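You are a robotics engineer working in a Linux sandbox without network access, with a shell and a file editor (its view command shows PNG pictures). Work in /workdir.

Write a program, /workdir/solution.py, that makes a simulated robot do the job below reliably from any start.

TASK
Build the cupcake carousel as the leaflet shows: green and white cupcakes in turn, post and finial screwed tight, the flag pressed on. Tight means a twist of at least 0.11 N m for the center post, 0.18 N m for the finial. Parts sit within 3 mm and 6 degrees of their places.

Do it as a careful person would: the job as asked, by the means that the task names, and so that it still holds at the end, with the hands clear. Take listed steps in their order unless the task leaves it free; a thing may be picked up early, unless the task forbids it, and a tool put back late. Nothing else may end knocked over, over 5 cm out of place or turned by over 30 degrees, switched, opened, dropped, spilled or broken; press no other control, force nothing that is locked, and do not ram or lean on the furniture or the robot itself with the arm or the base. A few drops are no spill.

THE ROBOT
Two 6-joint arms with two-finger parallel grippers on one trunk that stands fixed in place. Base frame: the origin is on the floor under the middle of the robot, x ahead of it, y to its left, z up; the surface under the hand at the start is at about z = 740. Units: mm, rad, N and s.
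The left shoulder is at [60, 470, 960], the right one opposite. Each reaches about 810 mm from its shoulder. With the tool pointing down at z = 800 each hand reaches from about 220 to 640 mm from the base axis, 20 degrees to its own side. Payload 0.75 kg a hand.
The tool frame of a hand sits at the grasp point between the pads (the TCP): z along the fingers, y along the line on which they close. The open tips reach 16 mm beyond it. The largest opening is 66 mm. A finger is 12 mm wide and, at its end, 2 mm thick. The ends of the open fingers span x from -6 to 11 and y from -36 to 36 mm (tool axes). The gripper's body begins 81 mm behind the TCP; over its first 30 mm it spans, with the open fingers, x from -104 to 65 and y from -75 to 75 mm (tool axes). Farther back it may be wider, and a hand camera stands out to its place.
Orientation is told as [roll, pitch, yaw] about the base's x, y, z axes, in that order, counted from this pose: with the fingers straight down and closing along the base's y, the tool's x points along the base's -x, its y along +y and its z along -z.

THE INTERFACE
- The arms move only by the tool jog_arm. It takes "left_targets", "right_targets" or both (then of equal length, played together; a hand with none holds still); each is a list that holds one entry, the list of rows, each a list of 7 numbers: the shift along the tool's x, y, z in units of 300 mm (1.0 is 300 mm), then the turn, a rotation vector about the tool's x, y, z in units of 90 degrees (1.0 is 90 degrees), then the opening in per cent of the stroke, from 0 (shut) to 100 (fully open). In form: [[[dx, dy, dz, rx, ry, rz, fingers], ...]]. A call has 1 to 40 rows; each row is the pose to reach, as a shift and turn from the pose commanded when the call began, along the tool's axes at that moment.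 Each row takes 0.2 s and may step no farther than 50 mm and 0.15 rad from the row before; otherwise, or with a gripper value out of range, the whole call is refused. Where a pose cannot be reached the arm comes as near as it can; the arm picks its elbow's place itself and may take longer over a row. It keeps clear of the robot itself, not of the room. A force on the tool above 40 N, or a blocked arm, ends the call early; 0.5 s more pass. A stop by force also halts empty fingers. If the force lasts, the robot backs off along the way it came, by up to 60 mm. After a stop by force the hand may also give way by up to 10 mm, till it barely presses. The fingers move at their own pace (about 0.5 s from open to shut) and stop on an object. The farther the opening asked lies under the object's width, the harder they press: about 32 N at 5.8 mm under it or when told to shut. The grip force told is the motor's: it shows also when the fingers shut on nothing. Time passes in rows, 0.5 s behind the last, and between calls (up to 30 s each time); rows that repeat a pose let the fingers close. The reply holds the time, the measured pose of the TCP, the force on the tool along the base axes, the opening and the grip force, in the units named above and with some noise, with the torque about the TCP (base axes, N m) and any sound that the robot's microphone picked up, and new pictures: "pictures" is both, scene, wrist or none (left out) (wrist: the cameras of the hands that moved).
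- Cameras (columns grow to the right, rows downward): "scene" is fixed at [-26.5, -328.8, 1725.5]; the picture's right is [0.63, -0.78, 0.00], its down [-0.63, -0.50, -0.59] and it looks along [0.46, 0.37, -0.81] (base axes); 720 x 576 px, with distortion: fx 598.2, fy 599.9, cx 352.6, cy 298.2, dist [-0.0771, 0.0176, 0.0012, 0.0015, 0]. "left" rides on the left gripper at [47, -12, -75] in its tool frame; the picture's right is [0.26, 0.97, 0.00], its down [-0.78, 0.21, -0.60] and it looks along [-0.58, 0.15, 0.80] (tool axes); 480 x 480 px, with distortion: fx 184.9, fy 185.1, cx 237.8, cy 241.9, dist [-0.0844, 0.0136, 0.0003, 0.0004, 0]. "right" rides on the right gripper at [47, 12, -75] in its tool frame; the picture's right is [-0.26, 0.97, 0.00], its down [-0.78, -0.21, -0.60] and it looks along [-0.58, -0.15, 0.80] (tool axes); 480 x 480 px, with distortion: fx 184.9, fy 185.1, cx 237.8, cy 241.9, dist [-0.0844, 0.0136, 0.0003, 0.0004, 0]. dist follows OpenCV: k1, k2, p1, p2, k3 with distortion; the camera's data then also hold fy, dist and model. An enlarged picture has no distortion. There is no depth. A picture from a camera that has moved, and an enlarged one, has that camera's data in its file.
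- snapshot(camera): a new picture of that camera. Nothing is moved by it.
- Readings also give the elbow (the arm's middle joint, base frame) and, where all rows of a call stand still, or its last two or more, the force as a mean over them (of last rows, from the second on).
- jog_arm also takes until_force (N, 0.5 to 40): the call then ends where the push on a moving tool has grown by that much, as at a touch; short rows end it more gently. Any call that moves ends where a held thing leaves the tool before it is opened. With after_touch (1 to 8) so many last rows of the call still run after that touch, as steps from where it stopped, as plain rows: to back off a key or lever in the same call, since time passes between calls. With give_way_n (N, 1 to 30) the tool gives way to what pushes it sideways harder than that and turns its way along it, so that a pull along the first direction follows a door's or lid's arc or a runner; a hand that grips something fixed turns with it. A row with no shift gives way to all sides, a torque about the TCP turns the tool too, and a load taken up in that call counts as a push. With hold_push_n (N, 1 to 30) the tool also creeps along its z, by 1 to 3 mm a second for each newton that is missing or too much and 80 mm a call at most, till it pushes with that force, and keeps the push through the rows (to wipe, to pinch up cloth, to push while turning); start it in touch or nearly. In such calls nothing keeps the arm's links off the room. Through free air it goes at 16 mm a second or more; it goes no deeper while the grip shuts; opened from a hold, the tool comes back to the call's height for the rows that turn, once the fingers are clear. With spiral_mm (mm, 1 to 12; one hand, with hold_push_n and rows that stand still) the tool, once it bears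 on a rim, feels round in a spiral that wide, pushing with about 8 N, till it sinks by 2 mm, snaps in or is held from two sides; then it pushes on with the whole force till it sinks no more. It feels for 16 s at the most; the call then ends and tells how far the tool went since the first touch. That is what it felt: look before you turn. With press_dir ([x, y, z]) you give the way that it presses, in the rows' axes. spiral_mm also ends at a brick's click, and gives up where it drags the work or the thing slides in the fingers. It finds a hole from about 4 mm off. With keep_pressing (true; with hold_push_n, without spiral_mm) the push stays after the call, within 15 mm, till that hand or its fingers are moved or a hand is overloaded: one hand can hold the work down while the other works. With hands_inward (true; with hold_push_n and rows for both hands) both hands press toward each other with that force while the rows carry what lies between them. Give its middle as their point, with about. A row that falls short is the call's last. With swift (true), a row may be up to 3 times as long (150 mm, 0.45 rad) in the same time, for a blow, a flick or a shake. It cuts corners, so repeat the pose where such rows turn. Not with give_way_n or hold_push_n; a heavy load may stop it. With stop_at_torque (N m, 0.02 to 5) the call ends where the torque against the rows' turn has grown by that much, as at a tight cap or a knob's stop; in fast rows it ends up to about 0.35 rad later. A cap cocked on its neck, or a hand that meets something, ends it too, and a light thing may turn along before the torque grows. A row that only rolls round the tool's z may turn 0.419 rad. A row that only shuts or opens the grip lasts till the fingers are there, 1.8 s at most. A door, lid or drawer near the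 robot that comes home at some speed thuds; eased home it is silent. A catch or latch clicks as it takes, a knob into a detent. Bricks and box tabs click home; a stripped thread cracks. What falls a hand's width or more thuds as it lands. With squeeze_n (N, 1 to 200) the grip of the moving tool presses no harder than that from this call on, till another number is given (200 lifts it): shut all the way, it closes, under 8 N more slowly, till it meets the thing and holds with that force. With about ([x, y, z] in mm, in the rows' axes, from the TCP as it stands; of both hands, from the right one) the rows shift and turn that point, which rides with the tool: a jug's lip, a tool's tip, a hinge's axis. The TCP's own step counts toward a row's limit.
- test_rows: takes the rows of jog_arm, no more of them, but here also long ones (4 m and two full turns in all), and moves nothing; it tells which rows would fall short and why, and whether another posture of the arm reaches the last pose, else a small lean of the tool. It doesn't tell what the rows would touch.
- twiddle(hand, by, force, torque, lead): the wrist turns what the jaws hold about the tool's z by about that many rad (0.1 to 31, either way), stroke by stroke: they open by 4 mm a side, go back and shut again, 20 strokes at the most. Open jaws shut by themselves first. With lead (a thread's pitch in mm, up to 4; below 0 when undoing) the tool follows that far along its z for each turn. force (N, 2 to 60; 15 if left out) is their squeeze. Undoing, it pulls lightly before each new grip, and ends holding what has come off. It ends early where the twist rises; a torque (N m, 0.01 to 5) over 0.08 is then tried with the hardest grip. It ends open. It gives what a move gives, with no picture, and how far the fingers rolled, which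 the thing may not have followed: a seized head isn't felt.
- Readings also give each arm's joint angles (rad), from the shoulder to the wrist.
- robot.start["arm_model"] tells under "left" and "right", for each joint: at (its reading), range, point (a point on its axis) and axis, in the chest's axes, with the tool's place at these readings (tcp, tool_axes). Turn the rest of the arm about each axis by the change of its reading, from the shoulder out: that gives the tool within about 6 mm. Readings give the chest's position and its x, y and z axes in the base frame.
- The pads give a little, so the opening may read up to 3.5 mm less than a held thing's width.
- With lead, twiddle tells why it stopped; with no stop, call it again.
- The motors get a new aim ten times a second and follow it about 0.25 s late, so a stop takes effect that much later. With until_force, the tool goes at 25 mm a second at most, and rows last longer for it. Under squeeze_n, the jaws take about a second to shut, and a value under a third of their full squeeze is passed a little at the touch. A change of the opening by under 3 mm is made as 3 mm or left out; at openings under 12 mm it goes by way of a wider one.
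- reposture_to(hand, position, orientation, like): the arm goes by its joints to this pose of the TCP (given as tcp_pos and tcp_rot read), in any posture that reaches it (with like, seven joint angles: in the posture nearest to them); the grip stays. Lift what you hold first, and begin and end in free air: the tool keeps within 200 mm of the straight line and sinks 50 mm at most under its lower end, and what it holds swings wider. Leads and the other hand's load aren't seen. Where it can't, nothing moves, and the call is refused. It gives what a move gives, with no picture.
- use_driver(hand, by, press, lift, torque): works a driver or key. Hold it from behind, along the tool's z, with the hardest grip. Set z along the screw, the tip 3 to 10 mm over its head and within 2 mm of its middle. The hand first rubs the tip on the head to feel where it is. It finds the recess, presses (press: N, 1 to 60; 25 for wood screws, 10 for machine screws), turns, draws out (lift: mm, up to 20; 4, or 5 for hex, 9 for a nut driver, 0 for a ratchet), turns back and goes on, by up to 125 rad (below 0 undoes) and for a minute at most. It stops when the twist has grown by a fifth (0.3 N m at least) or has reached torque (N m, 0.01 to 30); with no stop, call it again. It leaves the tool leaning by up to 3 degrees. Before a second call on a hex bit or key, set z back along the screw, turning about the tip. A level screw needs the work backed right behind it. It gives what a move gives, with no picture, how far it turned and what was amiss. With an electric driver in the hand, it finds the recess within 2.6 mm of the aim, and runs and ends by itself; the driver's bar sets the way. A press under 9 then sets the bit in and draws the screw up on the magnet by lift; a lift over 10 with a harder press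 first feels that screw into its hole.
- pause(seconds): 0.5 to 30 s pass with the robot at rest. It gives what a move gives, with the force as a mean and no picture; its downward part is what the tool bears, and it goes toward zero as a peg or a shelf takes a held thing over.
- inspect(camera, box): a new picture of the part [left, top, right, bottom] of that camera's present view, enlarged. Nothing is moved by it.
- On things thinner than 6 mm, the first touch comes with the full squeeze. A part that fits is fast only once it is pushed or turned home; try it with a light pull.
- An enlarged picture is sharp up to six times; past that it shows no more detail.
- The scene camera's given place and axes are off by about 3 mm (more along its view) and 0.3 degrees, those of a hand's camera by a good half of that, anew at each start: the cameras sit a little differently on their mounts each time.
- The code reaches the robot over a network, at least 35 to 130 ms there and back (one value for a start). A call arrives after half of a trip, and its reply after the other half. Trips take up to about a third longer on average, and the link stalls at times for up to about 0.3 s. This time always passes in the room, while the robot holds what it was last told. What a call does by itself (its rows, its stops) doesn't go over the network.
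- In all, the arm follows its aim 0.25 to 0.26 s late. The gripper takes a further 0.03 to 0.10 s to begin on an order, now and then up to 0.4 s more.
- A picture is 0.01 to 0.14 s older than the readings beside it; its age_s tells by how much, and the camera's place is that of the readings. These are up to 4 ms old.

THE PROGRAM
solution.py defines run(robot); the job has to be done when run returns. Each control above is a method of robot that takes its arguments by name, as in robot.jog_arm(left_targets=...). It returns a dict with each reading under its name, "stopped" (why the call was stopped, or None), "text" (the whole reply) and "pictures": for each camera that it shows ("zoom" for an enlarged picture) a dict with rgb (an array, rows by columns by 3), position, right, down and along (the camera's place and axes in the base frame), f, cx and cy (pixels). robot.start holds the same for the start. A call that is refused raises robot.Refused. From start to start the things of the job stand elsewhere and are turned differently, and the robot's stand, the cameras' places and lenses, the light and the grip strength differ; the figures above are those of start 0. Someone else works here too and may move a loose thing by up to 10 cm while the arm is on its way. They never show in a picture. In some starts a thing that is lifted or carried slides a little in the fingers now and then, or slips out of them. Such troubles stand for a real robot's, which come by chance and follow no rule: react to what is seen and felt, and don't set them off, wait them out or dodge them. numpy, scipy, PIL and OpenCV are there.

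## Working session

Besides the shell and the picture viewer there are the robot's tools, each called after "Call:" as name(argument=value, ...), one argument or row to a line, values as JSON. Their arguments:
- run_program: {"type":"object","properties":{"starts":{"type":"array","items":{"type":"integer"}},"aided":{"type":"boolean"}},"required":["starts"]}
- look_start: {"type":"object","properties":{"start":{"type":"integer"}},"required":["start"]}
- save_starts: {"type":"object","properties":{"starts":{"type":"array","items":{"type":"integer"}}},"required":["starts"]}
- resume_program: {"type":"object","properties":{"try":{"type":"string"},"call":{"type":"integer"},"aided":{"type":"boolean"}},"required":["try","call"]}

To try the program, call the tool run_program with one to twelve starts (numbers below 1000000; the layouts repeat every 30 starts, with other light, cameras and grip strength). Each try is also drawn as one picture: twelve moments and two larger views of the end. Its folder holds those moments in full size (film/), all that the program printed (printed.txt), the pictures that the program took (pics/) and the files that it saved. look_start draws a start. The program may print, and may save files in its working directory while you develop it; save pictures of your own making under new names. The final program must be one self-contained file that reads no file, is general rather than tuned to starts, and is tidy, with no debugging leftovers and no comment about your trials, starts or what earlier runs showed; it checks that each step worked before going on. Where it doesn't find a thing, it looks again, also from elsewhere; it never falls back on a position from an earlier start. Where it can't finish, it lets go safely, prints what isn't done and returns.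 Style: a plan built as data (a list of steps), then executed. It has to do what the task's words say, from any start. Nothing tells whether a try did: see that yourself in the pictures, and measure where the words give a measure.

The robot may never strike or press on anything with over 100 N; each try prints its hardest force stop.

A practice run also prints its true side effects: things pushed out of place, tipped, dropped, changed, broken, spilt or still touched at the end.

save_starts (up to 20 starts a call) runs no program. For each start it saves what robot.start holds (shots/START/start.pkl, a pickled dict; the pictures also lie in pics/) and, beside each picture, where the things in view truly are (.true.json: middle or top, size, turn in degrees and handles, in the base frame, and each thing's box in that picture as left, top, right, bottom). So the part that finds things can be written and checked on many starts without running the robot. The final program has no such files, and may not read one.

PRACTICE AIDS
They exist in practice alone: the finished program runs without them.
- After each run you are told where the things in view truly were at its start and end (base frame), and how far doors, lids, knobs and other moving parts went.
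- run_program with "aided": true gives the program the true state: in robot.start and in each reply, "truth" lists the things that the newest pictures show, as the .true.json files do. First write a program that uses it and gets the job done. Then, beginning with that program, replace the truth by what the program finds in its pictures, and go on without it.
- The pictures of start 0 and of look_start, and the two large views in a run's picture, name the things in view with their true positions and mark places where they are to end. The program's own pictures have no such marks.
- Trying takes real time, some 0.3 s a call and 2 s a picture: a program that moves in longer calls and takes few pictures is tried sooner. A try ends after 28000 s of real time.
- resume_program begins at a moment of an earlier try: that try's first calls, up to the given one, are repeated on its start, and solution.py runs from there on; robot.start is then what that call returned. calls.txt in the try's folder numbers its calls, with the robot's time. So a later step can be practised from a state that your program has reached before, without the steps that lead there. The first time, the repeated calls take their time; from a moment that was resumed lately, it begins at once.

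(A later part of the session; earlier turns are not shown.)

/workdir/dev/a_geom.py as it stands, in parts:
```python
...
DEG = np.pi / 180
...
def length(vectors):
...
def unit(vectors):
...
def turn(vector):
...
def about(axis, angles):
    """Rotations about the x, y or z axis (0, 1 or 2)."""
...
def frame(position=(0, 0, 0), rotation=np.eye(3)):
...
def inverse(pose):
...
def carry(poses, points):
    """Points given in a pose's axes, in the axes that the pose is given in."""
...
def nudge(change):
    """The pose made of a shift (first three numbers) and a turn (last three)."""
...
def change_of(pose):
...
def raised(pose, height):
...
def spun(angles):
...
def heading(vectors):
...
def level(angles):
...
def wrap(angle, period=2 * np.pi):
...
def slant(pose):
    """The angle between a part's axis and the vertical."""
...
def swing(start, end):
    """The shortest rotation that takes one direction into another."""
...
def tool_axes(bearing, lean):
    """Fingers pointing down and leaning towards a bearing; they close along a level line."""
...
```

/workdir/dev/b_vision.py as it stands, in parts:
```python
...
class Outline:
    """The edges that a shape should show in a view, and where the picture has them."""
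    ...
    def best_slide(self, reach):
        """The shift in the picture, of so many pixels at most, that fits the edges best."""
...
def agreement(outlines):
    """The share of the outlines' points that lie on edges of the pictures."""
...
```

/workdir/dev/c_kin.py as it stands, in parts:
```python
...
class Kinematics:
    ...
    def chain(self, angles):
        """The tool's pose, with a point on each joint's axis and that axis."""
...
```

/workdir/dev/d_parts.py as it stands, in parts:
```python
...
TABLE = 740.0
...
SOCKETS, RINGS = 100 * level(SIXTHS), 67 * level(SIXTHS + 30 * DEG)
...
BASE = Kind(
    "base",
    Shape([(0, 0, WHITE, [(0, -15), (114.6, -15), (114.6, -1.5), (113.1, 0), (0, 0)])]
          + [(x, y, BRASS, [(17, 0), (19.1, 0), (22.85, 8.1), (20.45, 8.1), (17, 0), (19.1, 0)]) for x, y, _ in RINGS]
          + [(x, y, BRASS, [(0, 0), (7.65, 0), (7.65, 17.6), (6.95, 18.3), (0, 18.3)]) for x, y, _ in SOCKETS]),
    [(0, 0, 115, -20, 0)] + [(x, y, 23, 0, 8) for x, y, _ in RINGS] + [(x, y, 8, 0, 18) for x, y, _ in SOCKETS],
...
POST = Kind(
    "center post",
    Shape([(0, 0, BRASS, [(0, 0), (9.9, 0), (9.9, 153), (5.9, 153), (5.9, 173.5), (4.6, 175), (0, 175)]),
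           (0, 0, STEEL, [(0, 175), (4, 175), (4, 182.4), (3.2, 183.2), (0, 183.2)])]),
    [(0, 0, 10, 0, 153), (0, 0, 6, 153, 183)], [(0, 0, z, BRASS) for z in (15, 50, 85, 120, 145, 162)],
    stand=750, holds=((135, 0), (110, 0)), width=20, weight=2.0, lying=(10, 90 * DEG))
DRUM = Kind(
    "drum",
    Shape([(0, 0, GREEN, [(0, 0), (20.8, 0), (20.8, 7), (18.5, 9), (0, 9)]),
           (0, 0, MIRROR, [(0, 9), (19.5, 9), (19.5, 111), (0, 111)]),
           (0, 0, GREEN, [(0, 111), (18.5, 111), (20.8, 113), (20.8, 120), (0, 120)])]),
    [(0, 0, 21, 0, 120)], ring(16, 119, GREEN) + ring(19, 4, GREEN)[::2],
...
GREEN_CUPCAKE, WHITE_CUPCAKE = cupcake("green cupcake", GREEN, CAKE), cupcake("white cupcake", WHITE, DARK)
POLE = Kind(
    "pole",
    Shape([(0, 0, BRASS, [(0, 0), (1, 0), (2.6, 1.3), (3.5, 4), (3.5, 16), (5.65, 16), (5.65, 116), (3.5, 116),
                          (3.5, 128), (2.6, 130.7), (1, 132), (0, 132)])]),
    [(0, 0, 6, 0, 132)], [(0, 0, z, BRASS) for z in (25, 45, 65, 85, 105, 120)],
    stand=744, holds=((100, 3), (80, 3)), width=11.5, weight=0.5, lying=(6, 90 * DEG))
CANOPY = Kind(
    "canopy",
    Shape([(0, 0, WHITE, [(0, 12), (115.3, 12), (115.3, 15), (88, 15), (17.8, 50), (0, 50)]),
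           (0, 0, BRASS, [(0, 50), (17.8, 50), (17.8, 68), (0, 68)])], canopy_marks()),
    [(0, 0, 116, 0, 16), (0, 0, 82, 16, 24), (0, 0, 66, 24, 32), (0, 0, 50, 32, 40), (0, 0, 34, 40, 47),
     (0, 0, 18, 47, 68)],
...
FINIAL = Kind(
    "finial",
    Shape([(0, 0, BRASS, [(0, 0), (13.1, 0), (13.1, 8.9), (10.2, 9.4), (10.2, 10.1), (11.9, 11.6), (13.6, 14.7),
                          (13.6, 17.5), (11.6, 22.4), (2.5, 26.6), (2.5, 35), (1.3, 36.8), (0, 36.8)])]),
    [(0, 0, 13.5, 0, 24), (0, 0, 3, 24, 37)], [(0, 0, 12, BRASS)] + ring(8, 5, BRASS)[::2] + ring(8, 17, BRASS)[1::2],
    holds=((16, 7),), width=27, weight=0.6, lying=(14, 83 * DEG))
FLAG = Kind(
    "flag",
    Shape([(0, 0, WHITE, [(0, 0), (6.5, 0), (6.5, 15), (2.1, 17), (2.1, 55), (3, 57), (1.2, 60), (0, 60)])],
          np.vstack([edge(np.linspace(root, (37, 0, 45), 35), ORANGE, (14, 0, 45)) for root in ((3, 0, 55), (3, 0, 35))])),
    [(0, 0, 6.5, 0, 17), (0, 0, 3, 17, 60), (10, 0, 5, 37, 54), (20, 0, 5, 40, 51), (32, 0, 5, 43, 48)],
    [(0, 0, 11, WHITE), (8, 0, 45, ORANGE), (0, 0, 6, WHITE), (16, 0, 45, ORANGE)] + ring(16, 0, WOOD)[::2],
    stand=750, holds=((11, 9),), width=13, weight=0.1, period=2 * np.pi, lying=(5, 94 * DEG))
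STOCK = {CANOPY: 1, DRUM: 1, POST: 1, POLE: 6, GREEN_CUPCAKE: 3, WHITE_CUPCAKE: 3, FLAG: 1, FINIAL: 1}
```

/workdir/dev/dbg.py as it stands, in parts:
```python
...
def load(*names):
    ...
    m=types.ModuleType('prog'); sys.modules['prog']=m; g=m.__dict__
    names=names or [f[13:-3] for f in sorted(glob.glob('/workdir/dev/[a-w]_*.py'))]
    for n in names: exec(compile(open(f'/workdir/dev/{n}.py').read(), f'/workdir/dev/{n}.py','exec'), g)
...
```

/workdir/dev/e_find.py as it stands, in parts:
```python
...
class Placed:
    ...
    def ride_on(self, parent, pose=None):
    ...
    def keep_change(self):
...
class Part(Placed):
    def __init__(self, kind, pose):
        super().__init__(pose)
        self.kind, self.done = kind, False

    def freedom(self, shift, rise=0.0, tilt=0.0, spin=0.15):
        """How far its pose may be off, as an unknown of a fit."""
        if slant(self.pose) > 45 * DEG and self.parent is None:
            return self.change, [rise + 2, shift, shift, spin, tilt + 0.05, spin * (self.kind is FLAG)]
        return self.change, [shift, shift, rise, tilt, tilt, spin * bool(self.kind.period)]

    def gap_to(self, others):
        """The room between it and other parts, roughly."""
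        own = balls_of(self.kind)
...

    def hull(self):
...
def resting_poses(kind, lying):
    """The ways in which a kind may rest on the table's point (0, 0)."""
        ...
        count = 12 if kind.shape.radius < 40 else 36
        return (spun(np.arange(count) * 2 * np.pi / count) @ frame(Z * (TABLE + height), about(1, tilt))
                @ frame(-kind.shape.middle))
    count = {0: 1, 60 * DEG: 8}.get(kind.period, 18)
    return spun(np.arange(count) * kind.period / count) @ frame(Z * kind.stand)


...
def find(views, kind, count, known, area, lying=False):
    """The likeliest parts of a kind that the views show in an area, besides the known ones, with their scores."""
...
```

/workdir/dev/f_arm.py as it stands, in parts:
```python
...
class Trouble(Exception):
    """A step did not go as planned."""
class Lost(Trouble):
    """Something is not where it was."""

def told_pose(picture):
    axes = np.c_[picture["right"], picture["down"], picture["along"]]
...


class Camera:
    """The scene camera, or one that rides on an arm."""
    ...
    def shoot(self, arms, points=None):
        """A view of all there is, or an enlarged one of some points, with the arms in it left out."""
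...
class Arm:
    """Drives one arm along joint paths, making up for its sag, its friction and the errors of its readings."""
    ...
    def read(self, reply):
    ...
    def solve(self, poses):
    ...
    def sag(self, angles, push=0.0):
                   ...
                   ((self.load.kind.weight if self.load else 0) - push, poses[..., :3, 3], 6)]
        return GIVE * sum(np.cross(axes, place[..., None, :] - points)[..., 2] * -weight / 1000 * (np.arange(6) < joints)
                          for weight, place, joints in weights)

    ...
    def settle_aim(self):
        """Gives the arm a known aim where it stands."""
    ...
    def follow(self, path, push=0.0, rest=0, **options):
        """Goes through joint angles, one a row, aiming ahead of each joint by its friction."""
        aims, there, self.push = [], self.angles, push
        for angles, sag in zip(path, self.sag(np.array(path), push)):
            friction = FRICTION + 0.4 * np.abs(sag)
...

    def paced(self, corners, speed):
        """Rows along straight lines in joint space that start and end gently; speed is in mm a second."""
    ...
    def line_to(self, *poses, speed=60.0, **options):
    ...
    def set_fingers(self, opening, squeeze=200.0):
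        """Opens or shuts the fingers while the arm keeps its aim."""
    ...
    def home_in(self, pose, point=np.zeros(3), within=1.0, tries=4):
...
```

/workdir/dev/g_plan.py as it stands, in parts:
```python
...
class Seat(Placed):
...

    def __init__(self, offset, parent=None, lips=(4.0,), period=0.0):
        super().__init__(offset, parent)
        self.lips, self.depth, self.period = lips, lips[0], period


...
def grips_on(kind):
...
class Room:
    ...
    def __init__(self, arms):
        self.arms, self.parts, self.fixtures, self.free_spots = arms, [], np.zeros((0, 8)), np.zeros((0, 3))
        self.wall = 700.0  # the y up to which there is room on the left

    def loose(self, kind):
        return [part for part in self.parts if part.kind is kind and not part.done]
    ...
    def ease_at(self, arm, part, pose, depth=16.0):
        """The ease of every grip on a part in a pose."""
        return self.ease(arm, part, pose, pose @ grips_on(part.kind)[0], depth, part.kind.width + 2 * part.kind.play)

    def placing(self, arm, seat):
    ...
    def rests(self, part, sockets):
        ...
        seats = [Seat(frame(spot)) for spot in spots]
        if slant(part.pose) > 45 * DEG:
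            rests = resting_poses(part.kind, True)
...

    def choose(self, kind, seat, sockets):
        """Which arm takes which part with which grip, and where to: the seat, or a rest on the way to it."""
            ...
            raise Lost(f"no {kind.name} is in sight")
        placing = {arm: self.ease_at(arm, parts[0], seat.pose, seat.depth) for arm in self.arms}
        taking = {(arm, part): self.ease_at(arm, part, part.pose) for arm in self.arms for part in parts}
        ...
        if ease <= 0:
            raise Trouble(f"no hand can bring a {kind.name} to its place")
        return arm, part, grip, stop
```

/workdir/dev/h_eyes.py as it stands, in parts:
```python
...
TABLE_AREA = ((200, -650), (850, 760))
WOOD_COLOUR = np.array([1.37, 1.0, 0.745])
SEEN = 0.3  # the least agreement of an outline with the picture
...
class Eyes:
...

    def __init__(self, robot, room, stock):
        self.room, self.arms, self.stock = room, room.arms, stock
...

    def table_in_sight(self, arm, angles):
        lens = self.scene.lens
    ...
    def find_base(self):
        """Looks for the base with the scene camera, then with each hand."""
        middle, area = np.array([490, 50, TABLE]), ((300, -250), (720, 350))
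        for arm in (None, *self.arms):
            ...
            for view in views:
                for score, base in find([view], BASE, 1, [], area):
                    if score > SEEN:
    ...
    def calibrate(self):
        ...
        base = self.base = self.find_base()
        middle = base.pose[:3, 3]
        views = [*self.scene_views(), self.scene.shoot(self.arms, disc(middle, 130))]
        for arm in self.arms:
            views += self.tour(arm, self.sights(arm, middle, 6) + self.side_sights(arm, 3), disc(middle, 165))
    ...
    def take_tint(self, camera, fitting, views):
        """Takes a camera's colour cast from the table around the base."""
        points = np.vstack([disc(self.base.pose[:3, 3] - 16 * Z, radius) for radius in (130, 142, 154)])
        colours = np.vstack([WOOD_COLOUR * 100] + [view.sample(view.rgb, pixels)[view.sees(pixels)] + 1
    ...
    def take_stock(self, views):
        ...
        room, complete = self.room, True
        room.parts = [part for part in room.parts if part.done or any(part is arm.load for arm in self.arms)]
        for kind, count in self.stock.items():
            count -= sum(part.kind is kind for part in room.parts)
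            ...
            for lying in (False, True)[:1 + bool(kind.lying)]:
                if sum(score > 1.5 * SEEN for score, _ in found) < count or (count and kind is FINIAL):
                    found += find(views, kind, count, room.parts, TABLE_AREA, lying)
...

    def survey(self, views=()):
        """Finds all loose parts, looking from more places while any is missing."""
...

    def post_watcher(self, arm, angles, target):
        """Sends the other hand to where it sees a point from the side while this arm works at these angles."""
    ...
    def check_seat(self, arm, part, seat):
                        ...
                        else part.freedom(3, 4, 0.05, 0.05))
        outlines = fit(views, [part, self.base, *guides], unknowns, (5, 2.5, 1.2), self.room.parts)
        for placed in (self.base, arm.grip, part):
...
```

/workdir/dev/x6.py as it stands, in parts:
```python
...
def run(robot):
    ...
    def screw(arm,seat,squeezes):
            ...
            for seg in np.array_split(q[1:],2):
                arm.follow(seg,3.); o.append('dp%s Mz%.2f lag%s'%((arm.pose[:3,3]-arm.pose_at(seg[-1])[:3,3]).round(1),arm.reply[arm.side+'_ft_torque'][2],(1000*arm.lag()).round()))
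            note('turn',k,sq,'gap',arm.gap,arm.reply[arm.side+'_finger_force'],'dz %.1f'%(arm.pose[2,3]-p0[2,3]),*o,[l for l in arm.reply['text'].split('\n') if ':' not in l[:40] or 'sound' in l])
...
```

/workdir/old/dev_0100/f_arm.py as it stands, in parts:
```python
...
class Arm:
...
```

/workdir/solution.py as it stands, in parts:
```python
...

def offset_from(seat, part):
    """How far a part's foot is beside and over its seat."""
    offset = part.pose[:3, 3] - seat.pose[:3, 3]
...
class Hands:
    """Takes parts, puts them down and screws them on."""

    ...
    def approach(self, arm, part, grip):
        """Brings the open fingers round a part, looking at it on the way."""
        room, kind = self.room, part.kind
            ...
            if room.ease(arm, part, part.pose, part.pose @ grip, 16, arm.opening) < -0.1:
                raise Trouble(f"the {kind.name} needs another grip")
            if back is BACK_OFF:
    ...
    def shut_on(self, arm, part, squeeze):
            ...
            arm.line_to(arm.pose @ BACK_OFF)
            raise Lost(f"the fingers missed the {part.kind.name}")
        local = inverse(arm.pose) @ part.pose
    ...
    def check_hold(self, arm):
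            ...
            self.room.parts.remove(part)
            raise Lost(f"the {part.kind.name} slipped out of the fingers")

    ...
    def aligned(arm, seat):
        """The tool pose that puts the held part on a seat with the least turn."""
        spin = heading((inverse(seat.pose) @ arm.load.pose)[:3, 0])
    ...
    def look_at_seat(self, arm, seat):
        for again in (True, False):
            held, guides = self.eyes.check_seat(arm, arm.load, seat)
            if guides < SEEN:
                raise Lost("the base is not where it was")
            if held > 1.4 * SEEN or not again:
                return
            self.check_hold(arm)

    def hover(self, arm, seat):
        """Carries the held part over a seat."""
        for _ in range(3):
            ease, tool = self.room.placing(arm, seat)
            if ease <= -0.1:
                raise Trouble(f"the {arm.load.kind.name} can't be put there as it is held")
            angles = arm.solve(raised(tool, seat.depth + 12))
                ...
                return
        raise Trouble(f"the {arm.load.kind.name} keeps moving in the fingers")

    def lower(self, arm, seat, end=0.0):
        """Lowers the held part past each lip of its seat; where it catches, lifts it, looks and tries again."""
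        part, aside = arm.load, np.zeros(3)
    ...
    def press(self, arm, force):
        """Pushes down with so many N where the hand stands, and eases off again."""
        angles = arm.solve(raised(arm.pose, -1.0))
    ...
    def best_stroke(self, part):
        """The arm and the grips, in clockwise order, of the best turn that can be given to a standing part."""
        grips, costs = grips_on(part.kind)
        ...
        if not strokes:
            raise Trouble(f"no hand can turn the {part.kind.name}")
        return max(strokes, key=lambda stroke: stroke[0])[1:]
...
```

```bash
cd /workdir && cat > tmp/ed.py <<'E'
def sub(f,a,b):
    f='/workdir/dev/'+f+'.py'; s=open(f).read(); assert s.count(a)==1,(f,a,s.count(a)); open(f,'w').write(s.replace(a,b))
def cut(f,a,b,new):
    """replaces from the start of a up to (not including) b"""
    f='/workdir/dev/'+f+'.py'; s=open(f).read(); assert s.count(a)==1,(f,a,s.count(a)); i=s.index(a); j=s.index(b,i+len(a)) if b else len(s); open(f,'w').write(s[:i]+new+s[j:])
E
cat > tmp/e1.py <<'E'
from ed import *
sub('d_parts','holds=((135, 0), (110, 0))','holds=((135, 0), (110, 8))')
sub('d_parts','holds=((100, 3), (80, 3))','holds=((100, 3), (80, 12))')
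sub('d_parts','holds=((11, 9),)','holds=((11, 9), (9, 12))')
cut('e_find','        if slant(self.pose) > 45 * DEG and self.parent is None:','    def gap_to','''        lying = self.lying and self.parent is None
        up = np.arange(3) == (np.abs(self.pose[2, :2]).argmax() if lying else 2)
        turns = np.where(up, spin, tilt + 0.05 * lying) * [1, 1, bool(self.kind.period)]
        return self.change, [*np.where(up, rise + 2 * lying, shift), *turns]

''')
sub('e_find','''        self.kind, self.done = kind, False
''','''        self.kind, self.done = kind, False

    @property
    def lying(self):
        return slant(self.pose) > 45 * DEG

    @property
    def middle(self):
        return carry(self.pose, self.kind.shape.middle)
''')
cut('e_find','        return (spun(np.arange(count) * 2 * np.pi / count)','    count = {0: 1','''        sides = spun(np.array([90, -90] if kind is FLAG else [0]) * DEG)
        return (spun(np.arange(count) * 2 * np.pi / count) @ frame(Z * (TABLE + height), about(1, tilt))
                @ frame(-kind.shape.middle) @ sides[:, None]).reshape(-1, 4, 4)
''')

# planning
sub('g_plan','''        self.wall = 700.0  # the y up to which there is room on the left
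''','''        self.wall = 700.0  # the y up to which there is room on the left
        self.whim, self.dice = 0.0, np.random.default_rng(0)  # how much chance is mixed into the choice of a grip
''')
sub('g_plan','''        return self.ease(arm, part, pose, pose @ grips_on(part.kind)[0], depth, part.kind.width + 2 * part.kind.play)
''','''        ease = self.ease(arm, part, pose, pose @ grips_on(part.kind)[0], depth, part.kind.width + 2 * part.kind.play)
        return ease * (1 - self.whim * self.dice.random((len(ease), 1)))
''')
sub('g_plan','''    def __init__(self, offset, parent=None, lips=(4.0,), period=0.0):
        super().__init__(offset, parent)
        self.lips, self.depth, self.period = lips, lips[0], period
''','''    def __init__(self, offset, parent=None, lips=(4.0,), period=0.0, slack=0.0):
        super().__init__(offset, parent)
        self.lips, self.depth, self.period = lips, lips[0], period
        self.slack = slack  # how high over the seat a part stands till it is screwed or pressed home
''')
sub('g_plan','if slant(part.pose) > 45 * DEG:','if part.lying:')
cut('g_plan','    def choose(self','        placing = {arm','''    def choose(self, parts, seat, sockets):
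        """Which arm takes which part with which grip, and where to: the seat, or a rest on the way to it."""
        kind = parts[0].kind
''')
sub('g_plan','raise Trouble(f"no hand can bring','raise Hemmed(f"no hand can bring')
sub('f_arm','''def told_pose(picture):''','''class Hemmed(Trouble):
    """No hand gets at a part."""


def told_pose(picture):''')

# eyes
cut('h_eyes','    def __init__(self, robot, room, stock):','    def table_in_sight','''    def __init__(self, robot, room):
        self.room, self.arms = room, room.arms
        self.scene, self.base = Camera(robot, "scene"), None
        for arm in self.arms:
            outwards = -np.sign(arm.chain.shoulder[1]) * np.array([0, -20, -38, -55, -75]) * DEG
            angles = arm.solve(frame(arm.chain.shoulder + 190 * level(outwards) + 60 * Z, tool_axes(outwards, 0.0)))
            angles = angles[room.clearance(arm, angles, solids=room.solids()) > 20]
            arm.parking = max(angles, key=lambda angles: self.table_in_sight(arm, angles) - abs(angles[0]))

''')
sub('h_eyes','''WOOD_COLOUR =''','''BASE_AREA = ((300, -250), (720, 350))
WALL_FROM_BASE = 780.0
WOOD_COLOUR =''')
sub('h_eyes','middle, area = np.array([490, 50, TABLE]), ((300, -250), (720, 350))','middle = np.array([490, 50, TABLE])')
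sub('h_eyes','find([view], BASE, 1, [], area)','find([view], BASE, 1, [], BASE_AREA)')
sub('h_eyes','''        middle = base.pose[:3, 3]
        views = [*self''','''        middle = base.pose[:3, 3]
        self.room.wall = max(middle[1] + WALL_FROM_BASE, self.room.wall)
        views = [*self''')
sub('h_eyes','- 16 * Z, radius)','- 20 * Z, radius)')
sub('h_eyes','''if part.done or any(part is arm.load for arm in self.arms)]
        for kind, count in self.stock.items():''','''if part.done or part.parent]
        for kind, count in STOCK.items():''')
sub('h_eyes','if sum(score > 1.5 * SEEN for score, _ in found) < count or (count and kind is FINIAL):','if sum(score > 1.5 * SEEN for score, _ in found) < count:')
cut('h_eyes','    def survey(self, views=()):','    def post_watcher','''    def follow_base(self, views):
        """Finds the base again if it has been moved."""
        base = self.base
        unknowns = [base.freedom(4, spin=0.04)] + [view.freedom(1.5, 0.004) for view in views]
        if agreement(fit(views, [base], unknowns, (8, 4, 2), self.room.parts)[:, 0]) < SEEN:
            for score, found in find(views, BASE, 1, [], BASE_AREA):
                if score > SEEN:
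                    spin = heading(found.pose[:3, 0]) - heading(base.pose[:3, 0])
                    base.ride_on(None, found.pose @ spun(wrap(spin, BASE.period) - spin))
        base.keep_change()

    def survey(self, views=()):
        """Finds all loose parts, looking from more places while any is missing."""
        views = list(views)
        for count in (2, 5):
            if views and self.take_stock(views):
                return
            for arm in self.arms:
                if not arm.load:
                    goals = self.side_sights(arm, count)[-3:] + self.sights(arm, self.base.pose[:3, 3], count)[-2:]
                    views += self.tour(arm, goals)
            views = views[-14:] + self.scene_views()
            self.follow_base(views)
        self.take_stock(views)

    def forget(self, part):
        self.room.parts.remove(part)
        raise Lost(f"the {part.kind.name} is not where it was")

    def look_closely(self, part):
        """Finds out just how a part rests."""
        arm = min(self.arms, key=lambda arm: length(arm.chain.shoulder - part.middle))
        for goal in self.sights(arm, part.middle, 3, (900, 985)):
            self.room.go(arm, goal)
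            if self.check_part(arm, part, True) > 1.8 * SEEN:
                return
        if self.check_part(arm, part) < SEEN:
            self.forget(part)

    def check_part(self, arm, part, unsure=False):
        """Corrects a resting part's pose by what a hand's camera sees of it; if unsure, it may rest in any way."""
        views = [arm.camera.shoot(self.arms, padded(part.hull(), 14))]
        start, kind = part.pose, part.kind
        outline = Outline(views[0], kind.shape, inverse(views[0].pose) @ start)
        guesses = [start]
        if len(outline.points):
            right, down = outline.best_slide(11 * np.median(outline.scale)) / np.median(outline.scale)
            shift, sight = views[0].pose[:3, :3] @ [right, down, 0], unit(part.middle - views[0].pose[:3, 3])
            guesses.append(frame(shift - sight * shift[2] / min(sight[2], -0.4)) @ start)
        if unsure:
            views.append(self.scene.shoot(self.arms, padded(part.hull(), 14)))
            rests = np.vstack([resting_poses(kind, True), resting_poses(kind, False)])
            places = [carry(guess, kind.shape.middle) * [1, 1, 0] + rise * Z for guess in guesses for rise in (0, 10)]
            guesses += [frame(place) @ rest for place in places for rest in rests]
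        loose = [view.freedom(2, 0.001) for view in views[1:]]
        return self.best_of(part, guesses, lambda: fit(views, [part], [part.freedom(6, 2, 0.01), *loose], (5, 2.5, 1.2),
                                                       self.room.parts), 0.75)

    @staticmethod
    def best_of(placed, guesses, fitting, enough):
        """Fits from each guess of a pose till one is good enough, and keeps the best. Returns its agreement."""
        start, results = placed.pose, []
        for guess in guesses:
            placed.ride_on(placed.parent, guess)
            score = agreement(fitting()[:, 0])
            results.append((score - 0.06 * bool(results), score, placed.pose))
            if score > enough:
                break
        _, score, pose = max(results, key=lambda result: result[0])
        placed.ride_on(placed.parent, pose if score > SEEN else start)
        return score

    def fit_grip(self, arm, views):
        """Finds how a part sits in the fingers; it may have slid or swung in them."""
        part, start = arm.load, arm.grip.pose
        slides = [0 * Z] + [far * way for far in (7, 16) for way in (-Z, start[:3, 2])] + [7 * Z]
        guesses = [frame(slide) @ start @ nudge([0, 0, 0, 0, swung * DEG, 0])
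                   for swung in (0, 10, -10, 22, -22, 40, -40) for slide in slides[:6 if abs(swung) < 20 else 2]]
        unknowns = [(arm.grip.change, [3, 1, 3, 0.015, 0.05, 0.02]), part.freedom(0, spin=0.05)]
        return self.best_of(arm.grip, guesses, lambda: fit(views, [part], unknowns, (5, 2.5, 1.2), self.room.parts), 0.55)

    def check_grip(self, arm):
        return self.fit_grip(arm, [arm.camera.shoot(self.arms, padded(arm.load.hull(), 10))])

''')
cut('h_eyes','        outlines = fit(views, [part, self.base, *guides]',None,'''        for again in (True, False):
            outlines = fit(views, [part, self.base, *guides], unknowns, (5, 2.5, 1.2), self.room.parts)
            if agreement(outlines[:, 0]) > 1.6 * SEEN or not again:
                break
            if part is arm.load:
                self.fit_grip(arm, views)
            else:
                guesses = [*frame(8 * np.array([0 * Z, X, -X, Y, -Y, Z, -Z])) @ part.pose, seat.pose]
                self.best_of(part, guesses, lambda: fit(views, [part], unknowns[-1:], (5, 2.5, 1.2), self.room.parts), 0.6)
        for placed in (self.base, arm.grip, part):
            placed.keep_change()
        return agreement(outlines[:, 0]), agreement(outlines[:, 1:].ravel())
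''')
E
cd tmp && python3 e1.py && cd .. && cat > dev/i_hands.py <<'E'


# ---------------------------------------------------------------- handling

def offset_from(seat, part):
    """How far a part's foot is beside and over its seat."""
    offset = part.pose[:3, 3] - seat.pose[:3, 3]
    return length(offset[:2]), offset[2]


def spin_on(seat, part):
    return heading((inverse(seat.pose) @ part.pose)[:3, 0])


def sits(seat, part, slack=0.0):
    """Whether a part is in its place, or no more than some slack over it."""
    beside, over = offset_from(seat, part)
    return beside < 2.6 and -3 < over < slack + 2.2 and slant(part.pose) < 5 * DEG


class Hands:
    """Takes parts, puts them down and screws them on."""

    def __init__(self, room, eyes):
        self.room, self.eyes = room, eyes
        self.origin = None  # where the part in hand was taken from

    def approach(self, arm, part, grip):
        """Brings the open fingers round a part, looking at it on the way."""
        room, kind = self.room, part.kind
        arm.opening = min(kind.width + 2 * kind.play, FULL_GAP)
        before = part.pose @ grip @ BACK_OFF
        rises = np.array([1, 0.6, 0.3, 0]) * np.clip(part.hull()[:, 2].max() + 30 - before[2, 3], 10, 70)
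        angles = arm.solve(raised(before, rises))
        able = (arm.chain.leeway(angles) > 0.03) & (room.clearance(arm, angles, arm.opening, solids=room.solids()) > 8)
        room.go(arm, angles[np.argmax(able | (rises == 0))])
        for nearer in (True, False):
            if self.eyes.check_part(arm, part) < SEEN and not part.parent:
                self.eyes.forget(part)
            if room.ease(arm, part, part.pose, part.pose @ grip, 16, arm.opening) < -0.1:
                raise Trouble(f"the {kind.name} needs another grip")
            if nearer:
                room.go(arm, arm.solve(part.pose @ grip @ BACK_OFF), 80)
        arm.line_to(part.pose @ grip, speed=45)
        if arm.home_in(part.pose @ grip, within=1.6, tries=3) > 6:
            arm.settle_aim()
            arm.line_to(arm.pose @ BACK_OFF)
            raise Lost(f"the hand does not get to the {kind.name}")

    @staticmethod
    def shut_on(arm, part, squeeze):
        arm.set_fingers(0, squeeze)
        if not 0.72 * part.kind.width - 2 < arm.gap < part.kind.width + 4:
            arm.set_fingers(part.kind.width + 2 * part.kind.play)
            arm.line_to(arm.pose @ BACK_OFF)
            raise Lost(f"the fingers missed the {part.kind.name}")

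    def take(self, arm, part, grip):
        """Grips a part, which the fingers centre between them, and lifts it."""
        self.approach(arm, part, grip)
        self.shut_on(arm, part, part.kind.squeeze)
        self.origin = Seat(part.pose, lips=(16.0,))
        local = inverse(arm.pose) @ part.pose
        middle = local[:3, 3] - local[:3, 2] * (local[:3, 3] @ local[:3, 2])
        centred = frame(middle * [1, 0, 1], swing(local[:3, 2], local[:3, 2] * [1, 0, 1])) @ frame(-middle) @ local
        arm.grip.ride_on(arm, arm.pose)
        part.ride_on(arm.grip, arm.pose @ centred)
        arm.load = part
        arm.line_to(raised(arm.pose, 30.0), speed=35)
        self.check_hold(arm)

    def check_hold(self, arm):
        part = arm.load
        if arm.gap < part.kind.width / 2 or self.eyes.check_grip(arm) < SEEN and arm.gap < 0.72 * part.kind.width - 2:
            arm.load = None
            self.room.parts.remove(part)
            raise Lost(f"the {part.kind.name} slipped out of the fingers")

    @staticmethod
    def aligned(arm, seat):
        """The tool pose that puts the held part on a seat with the least turn."""
        spin = spin_on(seat, arm.load)
        spin -= wrap(spin, seat.period) if seat.period else 0
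        return seat.pose @ spun(spin) @ inverse(arm.load.pose) @ arm.pose

    def look_at_seat(self, arm, seat):
        held, guides = self.eyes.check_seat(arm, arm.load, seat)
        if guides < SEEN:
            raise Lost("the base is not where it was")
        if held < SEEN:
            self.check_hold(arm)

    def hover(self, arm, seat):
        """Carries the held part over a seat."""
        for _ in range(3):
            ease, tool = self.room.placing(arm, seat)
            if ease <= -0.1:
                raise Trouble(f"the {arm.load.kind.name} can't be put there as it is held")
            angles = arm.solve(raised(tool, seat.depth + 12))
            if seat.parent:
                self.eyes.post_watcher(arm, angles[None], carry(seat.pose, seat.depth * Z))
            self.room.go(arm, angles, 120)
            self.check_hold(arm)
            if seat.parent:
                self.look_at_seat(arm, seat)
            change = change_of(inverse(tool) @ self.aligned(arm, seat))
            if length(change[:3]) < 8 and length(change[3:]) < 0.12:
                return
        raise Trouble(f"the {arm.load.kind.name} keeps moving in the fingers")

    def lower(self, arm, seat):
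        """Lowers the held part past each lip of its seat; where it catches, lifts it, looks and tries again."""
        part, aside = arm.load, np.zeros(3)
        for lip in seat.lips:
            for attempt in range(7):
                tool = frame(aside) @ self.aligned(arm, seat)
                if offset_from(seat, part)[1] > lip + 1 or attempt:
                    arm.line_to(raised(tool, lip + 4), speed=40)
                    arm.home_in(raised(tool, lip + 4), (inverse(arm.pose) @ part.pose)[:3, 3], tries=3)
                goal = max(lip - 7, seat.slack - 2, 0)
                arm.line_to(raised(tool, goal), speed=14)
                if offset_from(seat, part)[1] < (lip + max(goal, seat.slack)) / 2 or not seat.parent:
                    break
                arm.line_to(raised(arm.pose, 5.0), speed=20)
                self.look_at_seat(arm, seat)
                aside = 0.35 * attempt * level(2.4 * attempt)
            else:
                self.withdraw(arm, seat)
        if goal > seat.slack:
            arm.line_to(raised(frame(aside) @ self.aligned(arm, seat), seat.slack), speed=35)

    @staticmethod
    def withdraw(arm, seat):
        arm.line_to(raised(arm.pose, seat.depth + 10 - offset_from(seat, arm.load)[1]), speed=35)
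        raise Trouble(f"the {arm.load.kind.name} does not go into its place")

    @staticmethod
    def press(arm, force):
        """Pushes down with so many N where the hand stands, and eases off again."""
        angles = arm.solve(raised(arm.pose, -1.0))
        rising = np.linspace(0, force, int(force / 5) + 2)[1:]
        arm.follow([angles] * len(rising), rising, rest=1)
        arm.follow([arm.angles], rest=1)

    def put(self, arm, seat, pushes):
        """Puts the held part on a seat, pushing harder by turns till it is home, and lets go."""
        part = arm.load
        self.hover(arm, seat)
        self.lower(arm, seat)
        for push in pushes:
            self.press(arm, push)
            self.look_at_seat(arm, seat)
            if sits(seat, part, seat.slack if push < 5 else -1.2):
                break
        if pushes and not sits(seat, part, seat.slack + 2):
            self.withdraw(arm, seat)
        before, spin = arm.pose, spin_on(seat, part) * bool(part.kind.period)
        part.ride_on(seat.parent, part.pose if seat.parent else seat.pose @ spun(spin))
        arm.load = None
        arm.set_fingers(part.kind.width + 10)
        arm.line_to(before @ BACK_OFF, speed=45)
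        if seat.parent and self.eyes.check_seat(arm, part, seat)[0] < 0.6 * SEEN:
            self.eyes.forget(part)

    def set_down(self, arm, sockets):
        """Puts the held part back, or on a rest."""
        seats = [*self.room.rests(arm.load, sockets), self.origin]
        self.put(arm, max(seats, key=lambda seat: min(self.room.placing(arm, seat)[0], 2 * EASY)), ())

    def best_stroke(self, part):
        """The arm and the grips, in clockwise order, of the best turn that can be given to a standing part."""
        grips, costs = grips_on(part.kind)
        strokes = []
        for arm in self.room.arms:
            ease, angles = self.room.ease_at(arm, part, part.pose, 0.0), arm.solve(part.pose @ grips)
            leeway = np.minimum(arm.chain.leeway(angles), 0.5)
            for row, first in np.argwhere(ease > EASY / 2):
                columns = (first - np.arange(25)) % len(BEARINGS)
                smooth = np.abs(np.diff(angles[row, columns], axis=0)).max(1) < 0.3
                for count in range(4, 1 + np.argmin([*(smooth & (ease[row, columns[1:]] > EASY / 2)), False]), 2):
                    used = row, columns[:count + 1]
                    worth = 0.5 * np.log(count) + ease[used].min() + leeway[used].min() - 2 * costs[row, 0]
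                    strokes.append((worth, arm, grips[used]))
        if not strokes:
            raise Trouble(f"no hand can turn the {part.kind.name}")
        return max(strokes, key=lambda stroke: stroke[0])[1:]

    def stroke(self, arm, part, seat, grips, squeeze):
        """Turns a part through these grips and goes back open. Returns the twists read on the way."""
        tools = raised(seat.pose @ spun(spin_on(seat, part)), offset_from(seat, part)[1]) @ grips
        way, twists = arm.solve(tools), []
        arm.home_in(tools[0], within=1.3, tries=2)
        self.shut_on(arm, part, squeeze)
        try:
            for piece in np.array_split(way[1:], 2):
                arm.follow(piece, 3.0)
                twists.append(arm.reply[arm.side + "_ft_torque"][2])
            arm.follow([arm.angles])
        finally:
            arm.set_fingers(part.kind.width + 2 * part.kind.play)
        arm.follow(arm.paced(way[::-1], 190))
        return twists

    def screw(self, part, seat, twist):
        """Runs a part down its thread with a light grip, then turns on with the hardest till the fingers slip."""
        arm, grips = self.best_stroke(part)
        self.eyes.post_watcher(arm, arm.solve(part.pose @ grips[::4]), seat.pose[:3, 3])
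        self.approach(arm, part, grips[0])
        self.eyes.check_seat(arm, part, seat)
        heights, twists = [offset_from(seat, part)[1]], []
        for _ in range(14):
            squeeze = 12 if heights[-1] > 3 else 200
            twists.append(np.mean([self.stroke(arm, part, seat, grips, squeeze) for _ in range(36 // len(grips) + 1)], 0))
            if self.eyes.check_seat(arm, part, seat)[1] < SEEN:
                raise Lost("the base is not where it was")
            heights.append(offset_from(seat, part)[1])
            if not sits(seat, part, seat.slack + 2):
                break
            stalled = [-later < 0.35 for later in np.diff(heights)]
            if heights[-1] < 2.2 and stalled[-1] and (max(twists[-1] - twists[0]) > twist or stalled[-3:] == [True] * 3):
                break
        arm.line_to(arm.pose @ BACK_OFF)

    def draw_rack(self, part):
        """Draws the rack, by the foot of a middle pole, a little way from a part that it hems in."""
        room = self.room
        poles = [pole for pole in room.loose(POLE) if not pole.parent and not pole.lying]
        if len(poles) < 2 or part.gap_to(poles) > 120:
            return False
        places = np.array([pole.middle for pole in poles])
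        way = unit(np.cross(np.linalg.svd(places - places.mean(0))[2][0], Z))
        way *= np.sign((places.mean(0) - part.middle) @ way)
        pole = poles[length(places - 0.9 * places.mean(0) - 0.1 * part.middle).argmin()]
        arm = min(room.arms, key=lambda arm: length(arm.chain.shoulder - pole.middle))
        bearing = heading(-way) - heading(pole.pose[:3, 0])
        grips = np.array([frame(height * Z, tool_axes(bearing + aside * DEG, lean * DEG)) for height in (38, 48, 60, 75)
                          for aside in (0, -12, 12) for lean in (58, 51, 65, 44)])
        ease = room.ease(arm, pole, pole.pose, pole.pose @ grips, 0.0, POLE.width + 2 * POLE.play)
        ahead = room.solids(poles)
        ahead = room.clearance(arm, arm.solve(frame(DRAW * way) @ pole.pose @ grips), solids=ahead[ahead[:, 6] != 25])
        worth = np.minimum(ease, ahead / 10).clip(-1, 2 * EASY) - 0.004 * np.arange(len(grips))
        if worth.max() < 0:
            return False
        self.approach(arm, pole, grips[worth.argmax()])
        self.shut_on(arm, pole, 200)
        arm.line_to(frame(DRAW * way) @ arm.pose, speed=15)
        for other in poles:
            other.ride_on(None, frame(DRAW * way) @ other.pose)
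        arm.follow([arm.angles])
        arm.set_fingers(POLE.width + 2 * POLE.play)
        arm.line_to(arm.pose @ BACK_OFF)
        return True
E
cat > dev/j_job.py <<'E'


# ---------------------------------------------------------------- the job

@dataclass(frozen=True, eq=False)
class Step:
    kind: Kind
    on: Kind  # what carries the part
    place: np.ndarray  # where its foot goes, in the axes of that
    lips: tuple  # the heights over that place at which it may catch
    pushes: tuple = (3.0,)  # N
    slack: float = 0.0  # how high it stands till it is screwed or pressed home
    twist: float = 0.0  # N m


PLAN = [
    Step(POST, BASE, 0 * Z, (10.0,), slack=5.5, twist=0.11),
    Step(DRUM, BASE, 0 * Z, (183.0, 153.0)),
    *(Step((GREEN_CUPCAKE, WHITE_CUPCAKE)[ring % 2], BASE, RINGS[ring], (8.0,), ()) for ring in (0, 5, 1, 4, 2, 3)),
    *(Step(POLE, BASE, SOCKETS[socket] + 2 * Z, (16.0,)) for socket in (0, 1, 5, 2, 4, 3)),
    Step(CANOPY, BASE, 106 * Z, (30.0, 16.0)),
    Step(FINIAL, POST, 175 * Z, (8.5,), slack=5.0, twist=0.18),
    Step(FLAG, FINIAL, 27 * Z, (10.0,), (12.0, 20.0, 27.0, 32.0), slack=5.0),
]


class Builder:
    """Carries out the steps of the plan and mends what goes wrong."""

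    def __init__(self, robot):
        self.room = Room([Arm(robot, side) for side in ("left", "right")])
        self.eyes = Eyes(robot, self.room)
        self.hands = Hands(self.room, self.eyes)
        self.built, self.stale, self.rack_drawn = {}, False, False

    def prepare(self):
        for arm in self.room.arms:
            arm.settle_aim()
        self.eyes.survey(self.eyes.calibrate())

    @property
    def holder(self):
        return next((arm for arm in self.room.arms if arm.load), None)

    def seat_of(self, step):
        parent = next(part for part in self.room.parts if part.done and part.kind is step.on)
        return Seat(frame(step.place), parent, step.lips, step.kind.period * (step.kind is CANOPY), step.slack)

    def sockets_besides(self, step):
        return [self.seat_of(other) for other in PLAN if other.kind is POLE and other is not step]

    def part_at(self, seat, kind):
        return next((part for part in self.room.loose(kind)
                     if part.parent is seat.parent and offset_from(seat, part)[0] < 20), None)

    def bring(self, step, seat):
        """Gets a part onto a seat, by way of rests where it has to be gripped anew."""
        for _ in range(4):
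            arm, stop = self.holder, seat
            if not arm:
                misplaced = self.part_at(seat, step.kind)
                parts = [misplaced] if misplaced else self.room.loose(step.kind)
                if not parts:
                    raise Lost(f"no {step.kind.name} is in sight")
                for part in parts:
                    if not part.parent and (part.lying or part.kind is FINIAL):
                        self.eyes.look_closely(part)
                arm, part, grip, stop = self.room.choose(parts, seat, self.sockets_besides(step))
                self.hands.take(arm, part, grip)
            part = arm.load
            self.hands.put(arm, stop, step.pushes if stop is seat else ())
            if stop is seat:
                return part
        raise Trouble(f"the {step.kind.name} does not get to its place")

    def attempt(self, step):
        seat = self.seat_of(step)
        part, slack = self.part_at(seat, step.kind), step.slack + 2 if step.twist else 0
        if not part or not sits(seat, part, slack):
            part = self.bring(step, seat)
        if step.twist and sits(seat, part, slack):
            self.hands.screw(part, seat, step.twist)
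        if not sits(seat, part):
            raise Trouble(f"the {step.kind.name} does not sit right")
        part.done, self.built[step] = True, part

    def mend(self, step, troubles):
        """Gets ready for another attempt."""
        self.room.whim = min(0.12 * len(troubles), 0.6)
        if self.holder:
            self.hands.check_hold(self.holder)
        if isinstance(troubles[-1], Hemmed):
            self.stale = True
            if not self.rack_drawn and step.kind is not POLE:
                self.rack_drawn = self.hands.draw_rack(self.room.loose(step.kind)[0])
        if self.stale:
            self.eyes.survey()
            self.stale = False
        elif self.holder and len(troubles) % 2 == 0:
            self.hands.set_down(self.holder, self.sockets_besides(step))

    def carry_out(self, step):
        troubles, self.room.whim = [], 0.0
        while len(troubles) < 10:
            try:
                if troubles:
                    self.mend(step, troubles)
                return self.attempt(step)
            except Trouble as trouble:
                print(f"Trying again: {trouble}.")
                troubles.append(trouble)
                self.stale |= isinstance(trouble, Lost)
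        raise troubles[-1]

    def stand_clear(self):
        """Puts down what a hand still holds and parks the arms."""
        with contextlib.suppress(Trouble):
            if self.holder:
                self.hands.set_down(self.holder, self.sockets_besides(None))
        for arm in self.room.arms:
            with contextlib.suppress(Trouble):
                self.room.go(arm, arm.parking)


def run(robot):
    builder = Builder(robot)
    try:
        builder.prepare()
        for step in PLAN:
            builder.carry_out(step)
    except (Trouble, robot.Refused) as trouble:
        print(f"Giving up: {trouble}.")
    builder.stand_clear()
    left = [step.kind.name for step in PLAN if step not in builder.built]
    print(f"Not done: {', '.join(left)}." if left else "The carousel is built.")
E
cd tmp && python3 - <<'E'
from ed import *
sub('i_hands','''def offset_from(''','''DRAW = 38.0  # how far the rack may be drawn out of the way


def offset_from(''')
sub('f_arm','''        aims, there, self.push = [], self.angles, push
''','''        aims, there, self.push = [], self.angles, np.ravel(push)[-1]
''')
sub('f_arm','''np.cross(axes, place[..., None, :] - points)[..., 2] * -weight / 1000 * (np.arange(6) < joints)
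                          for weight, place, joints in weights)''','''np.cross(axes, points - place[..., None, :])[..., 2] * np.expand_dims(weight, -1) / 1000
                          * (np.arange(6) < joints) for weight, place, joints in weights)''')
E
grep -n "def sag" -A10 ../dev/f_arm.py
```

```text
116:    def sag(self, angles, push=0.0):
117-        """How far the joints give way to the weights, and to pressing down with so many N."""
118-        poses, points, axes = self.chain.chain(angles)
119-        weights = [(7.8, points[..., 1:3, :].mean(-2), 2), (6.9, points[..., 3:5, :].mean(-2), 4),
120-                   (7.8, carry(poses, [(-10, 0, -120)])[..., 0, :], 6),
121-                   ((self.load.kind.weight if self.load else 0) - push, poses[..., :3, 3], 6)]
122-        return GIVE * sum(np.cross(axes, points - place[..., None, :])[..., 2] * np.expand_dims(weight, -1) / 1000
123-                          * (np.arange(6) < joints) for weight, place, joints in weights)
124-
125-    def lag(self):
126-        """How far the joints are held back by friction and by what the hand meets."""
```

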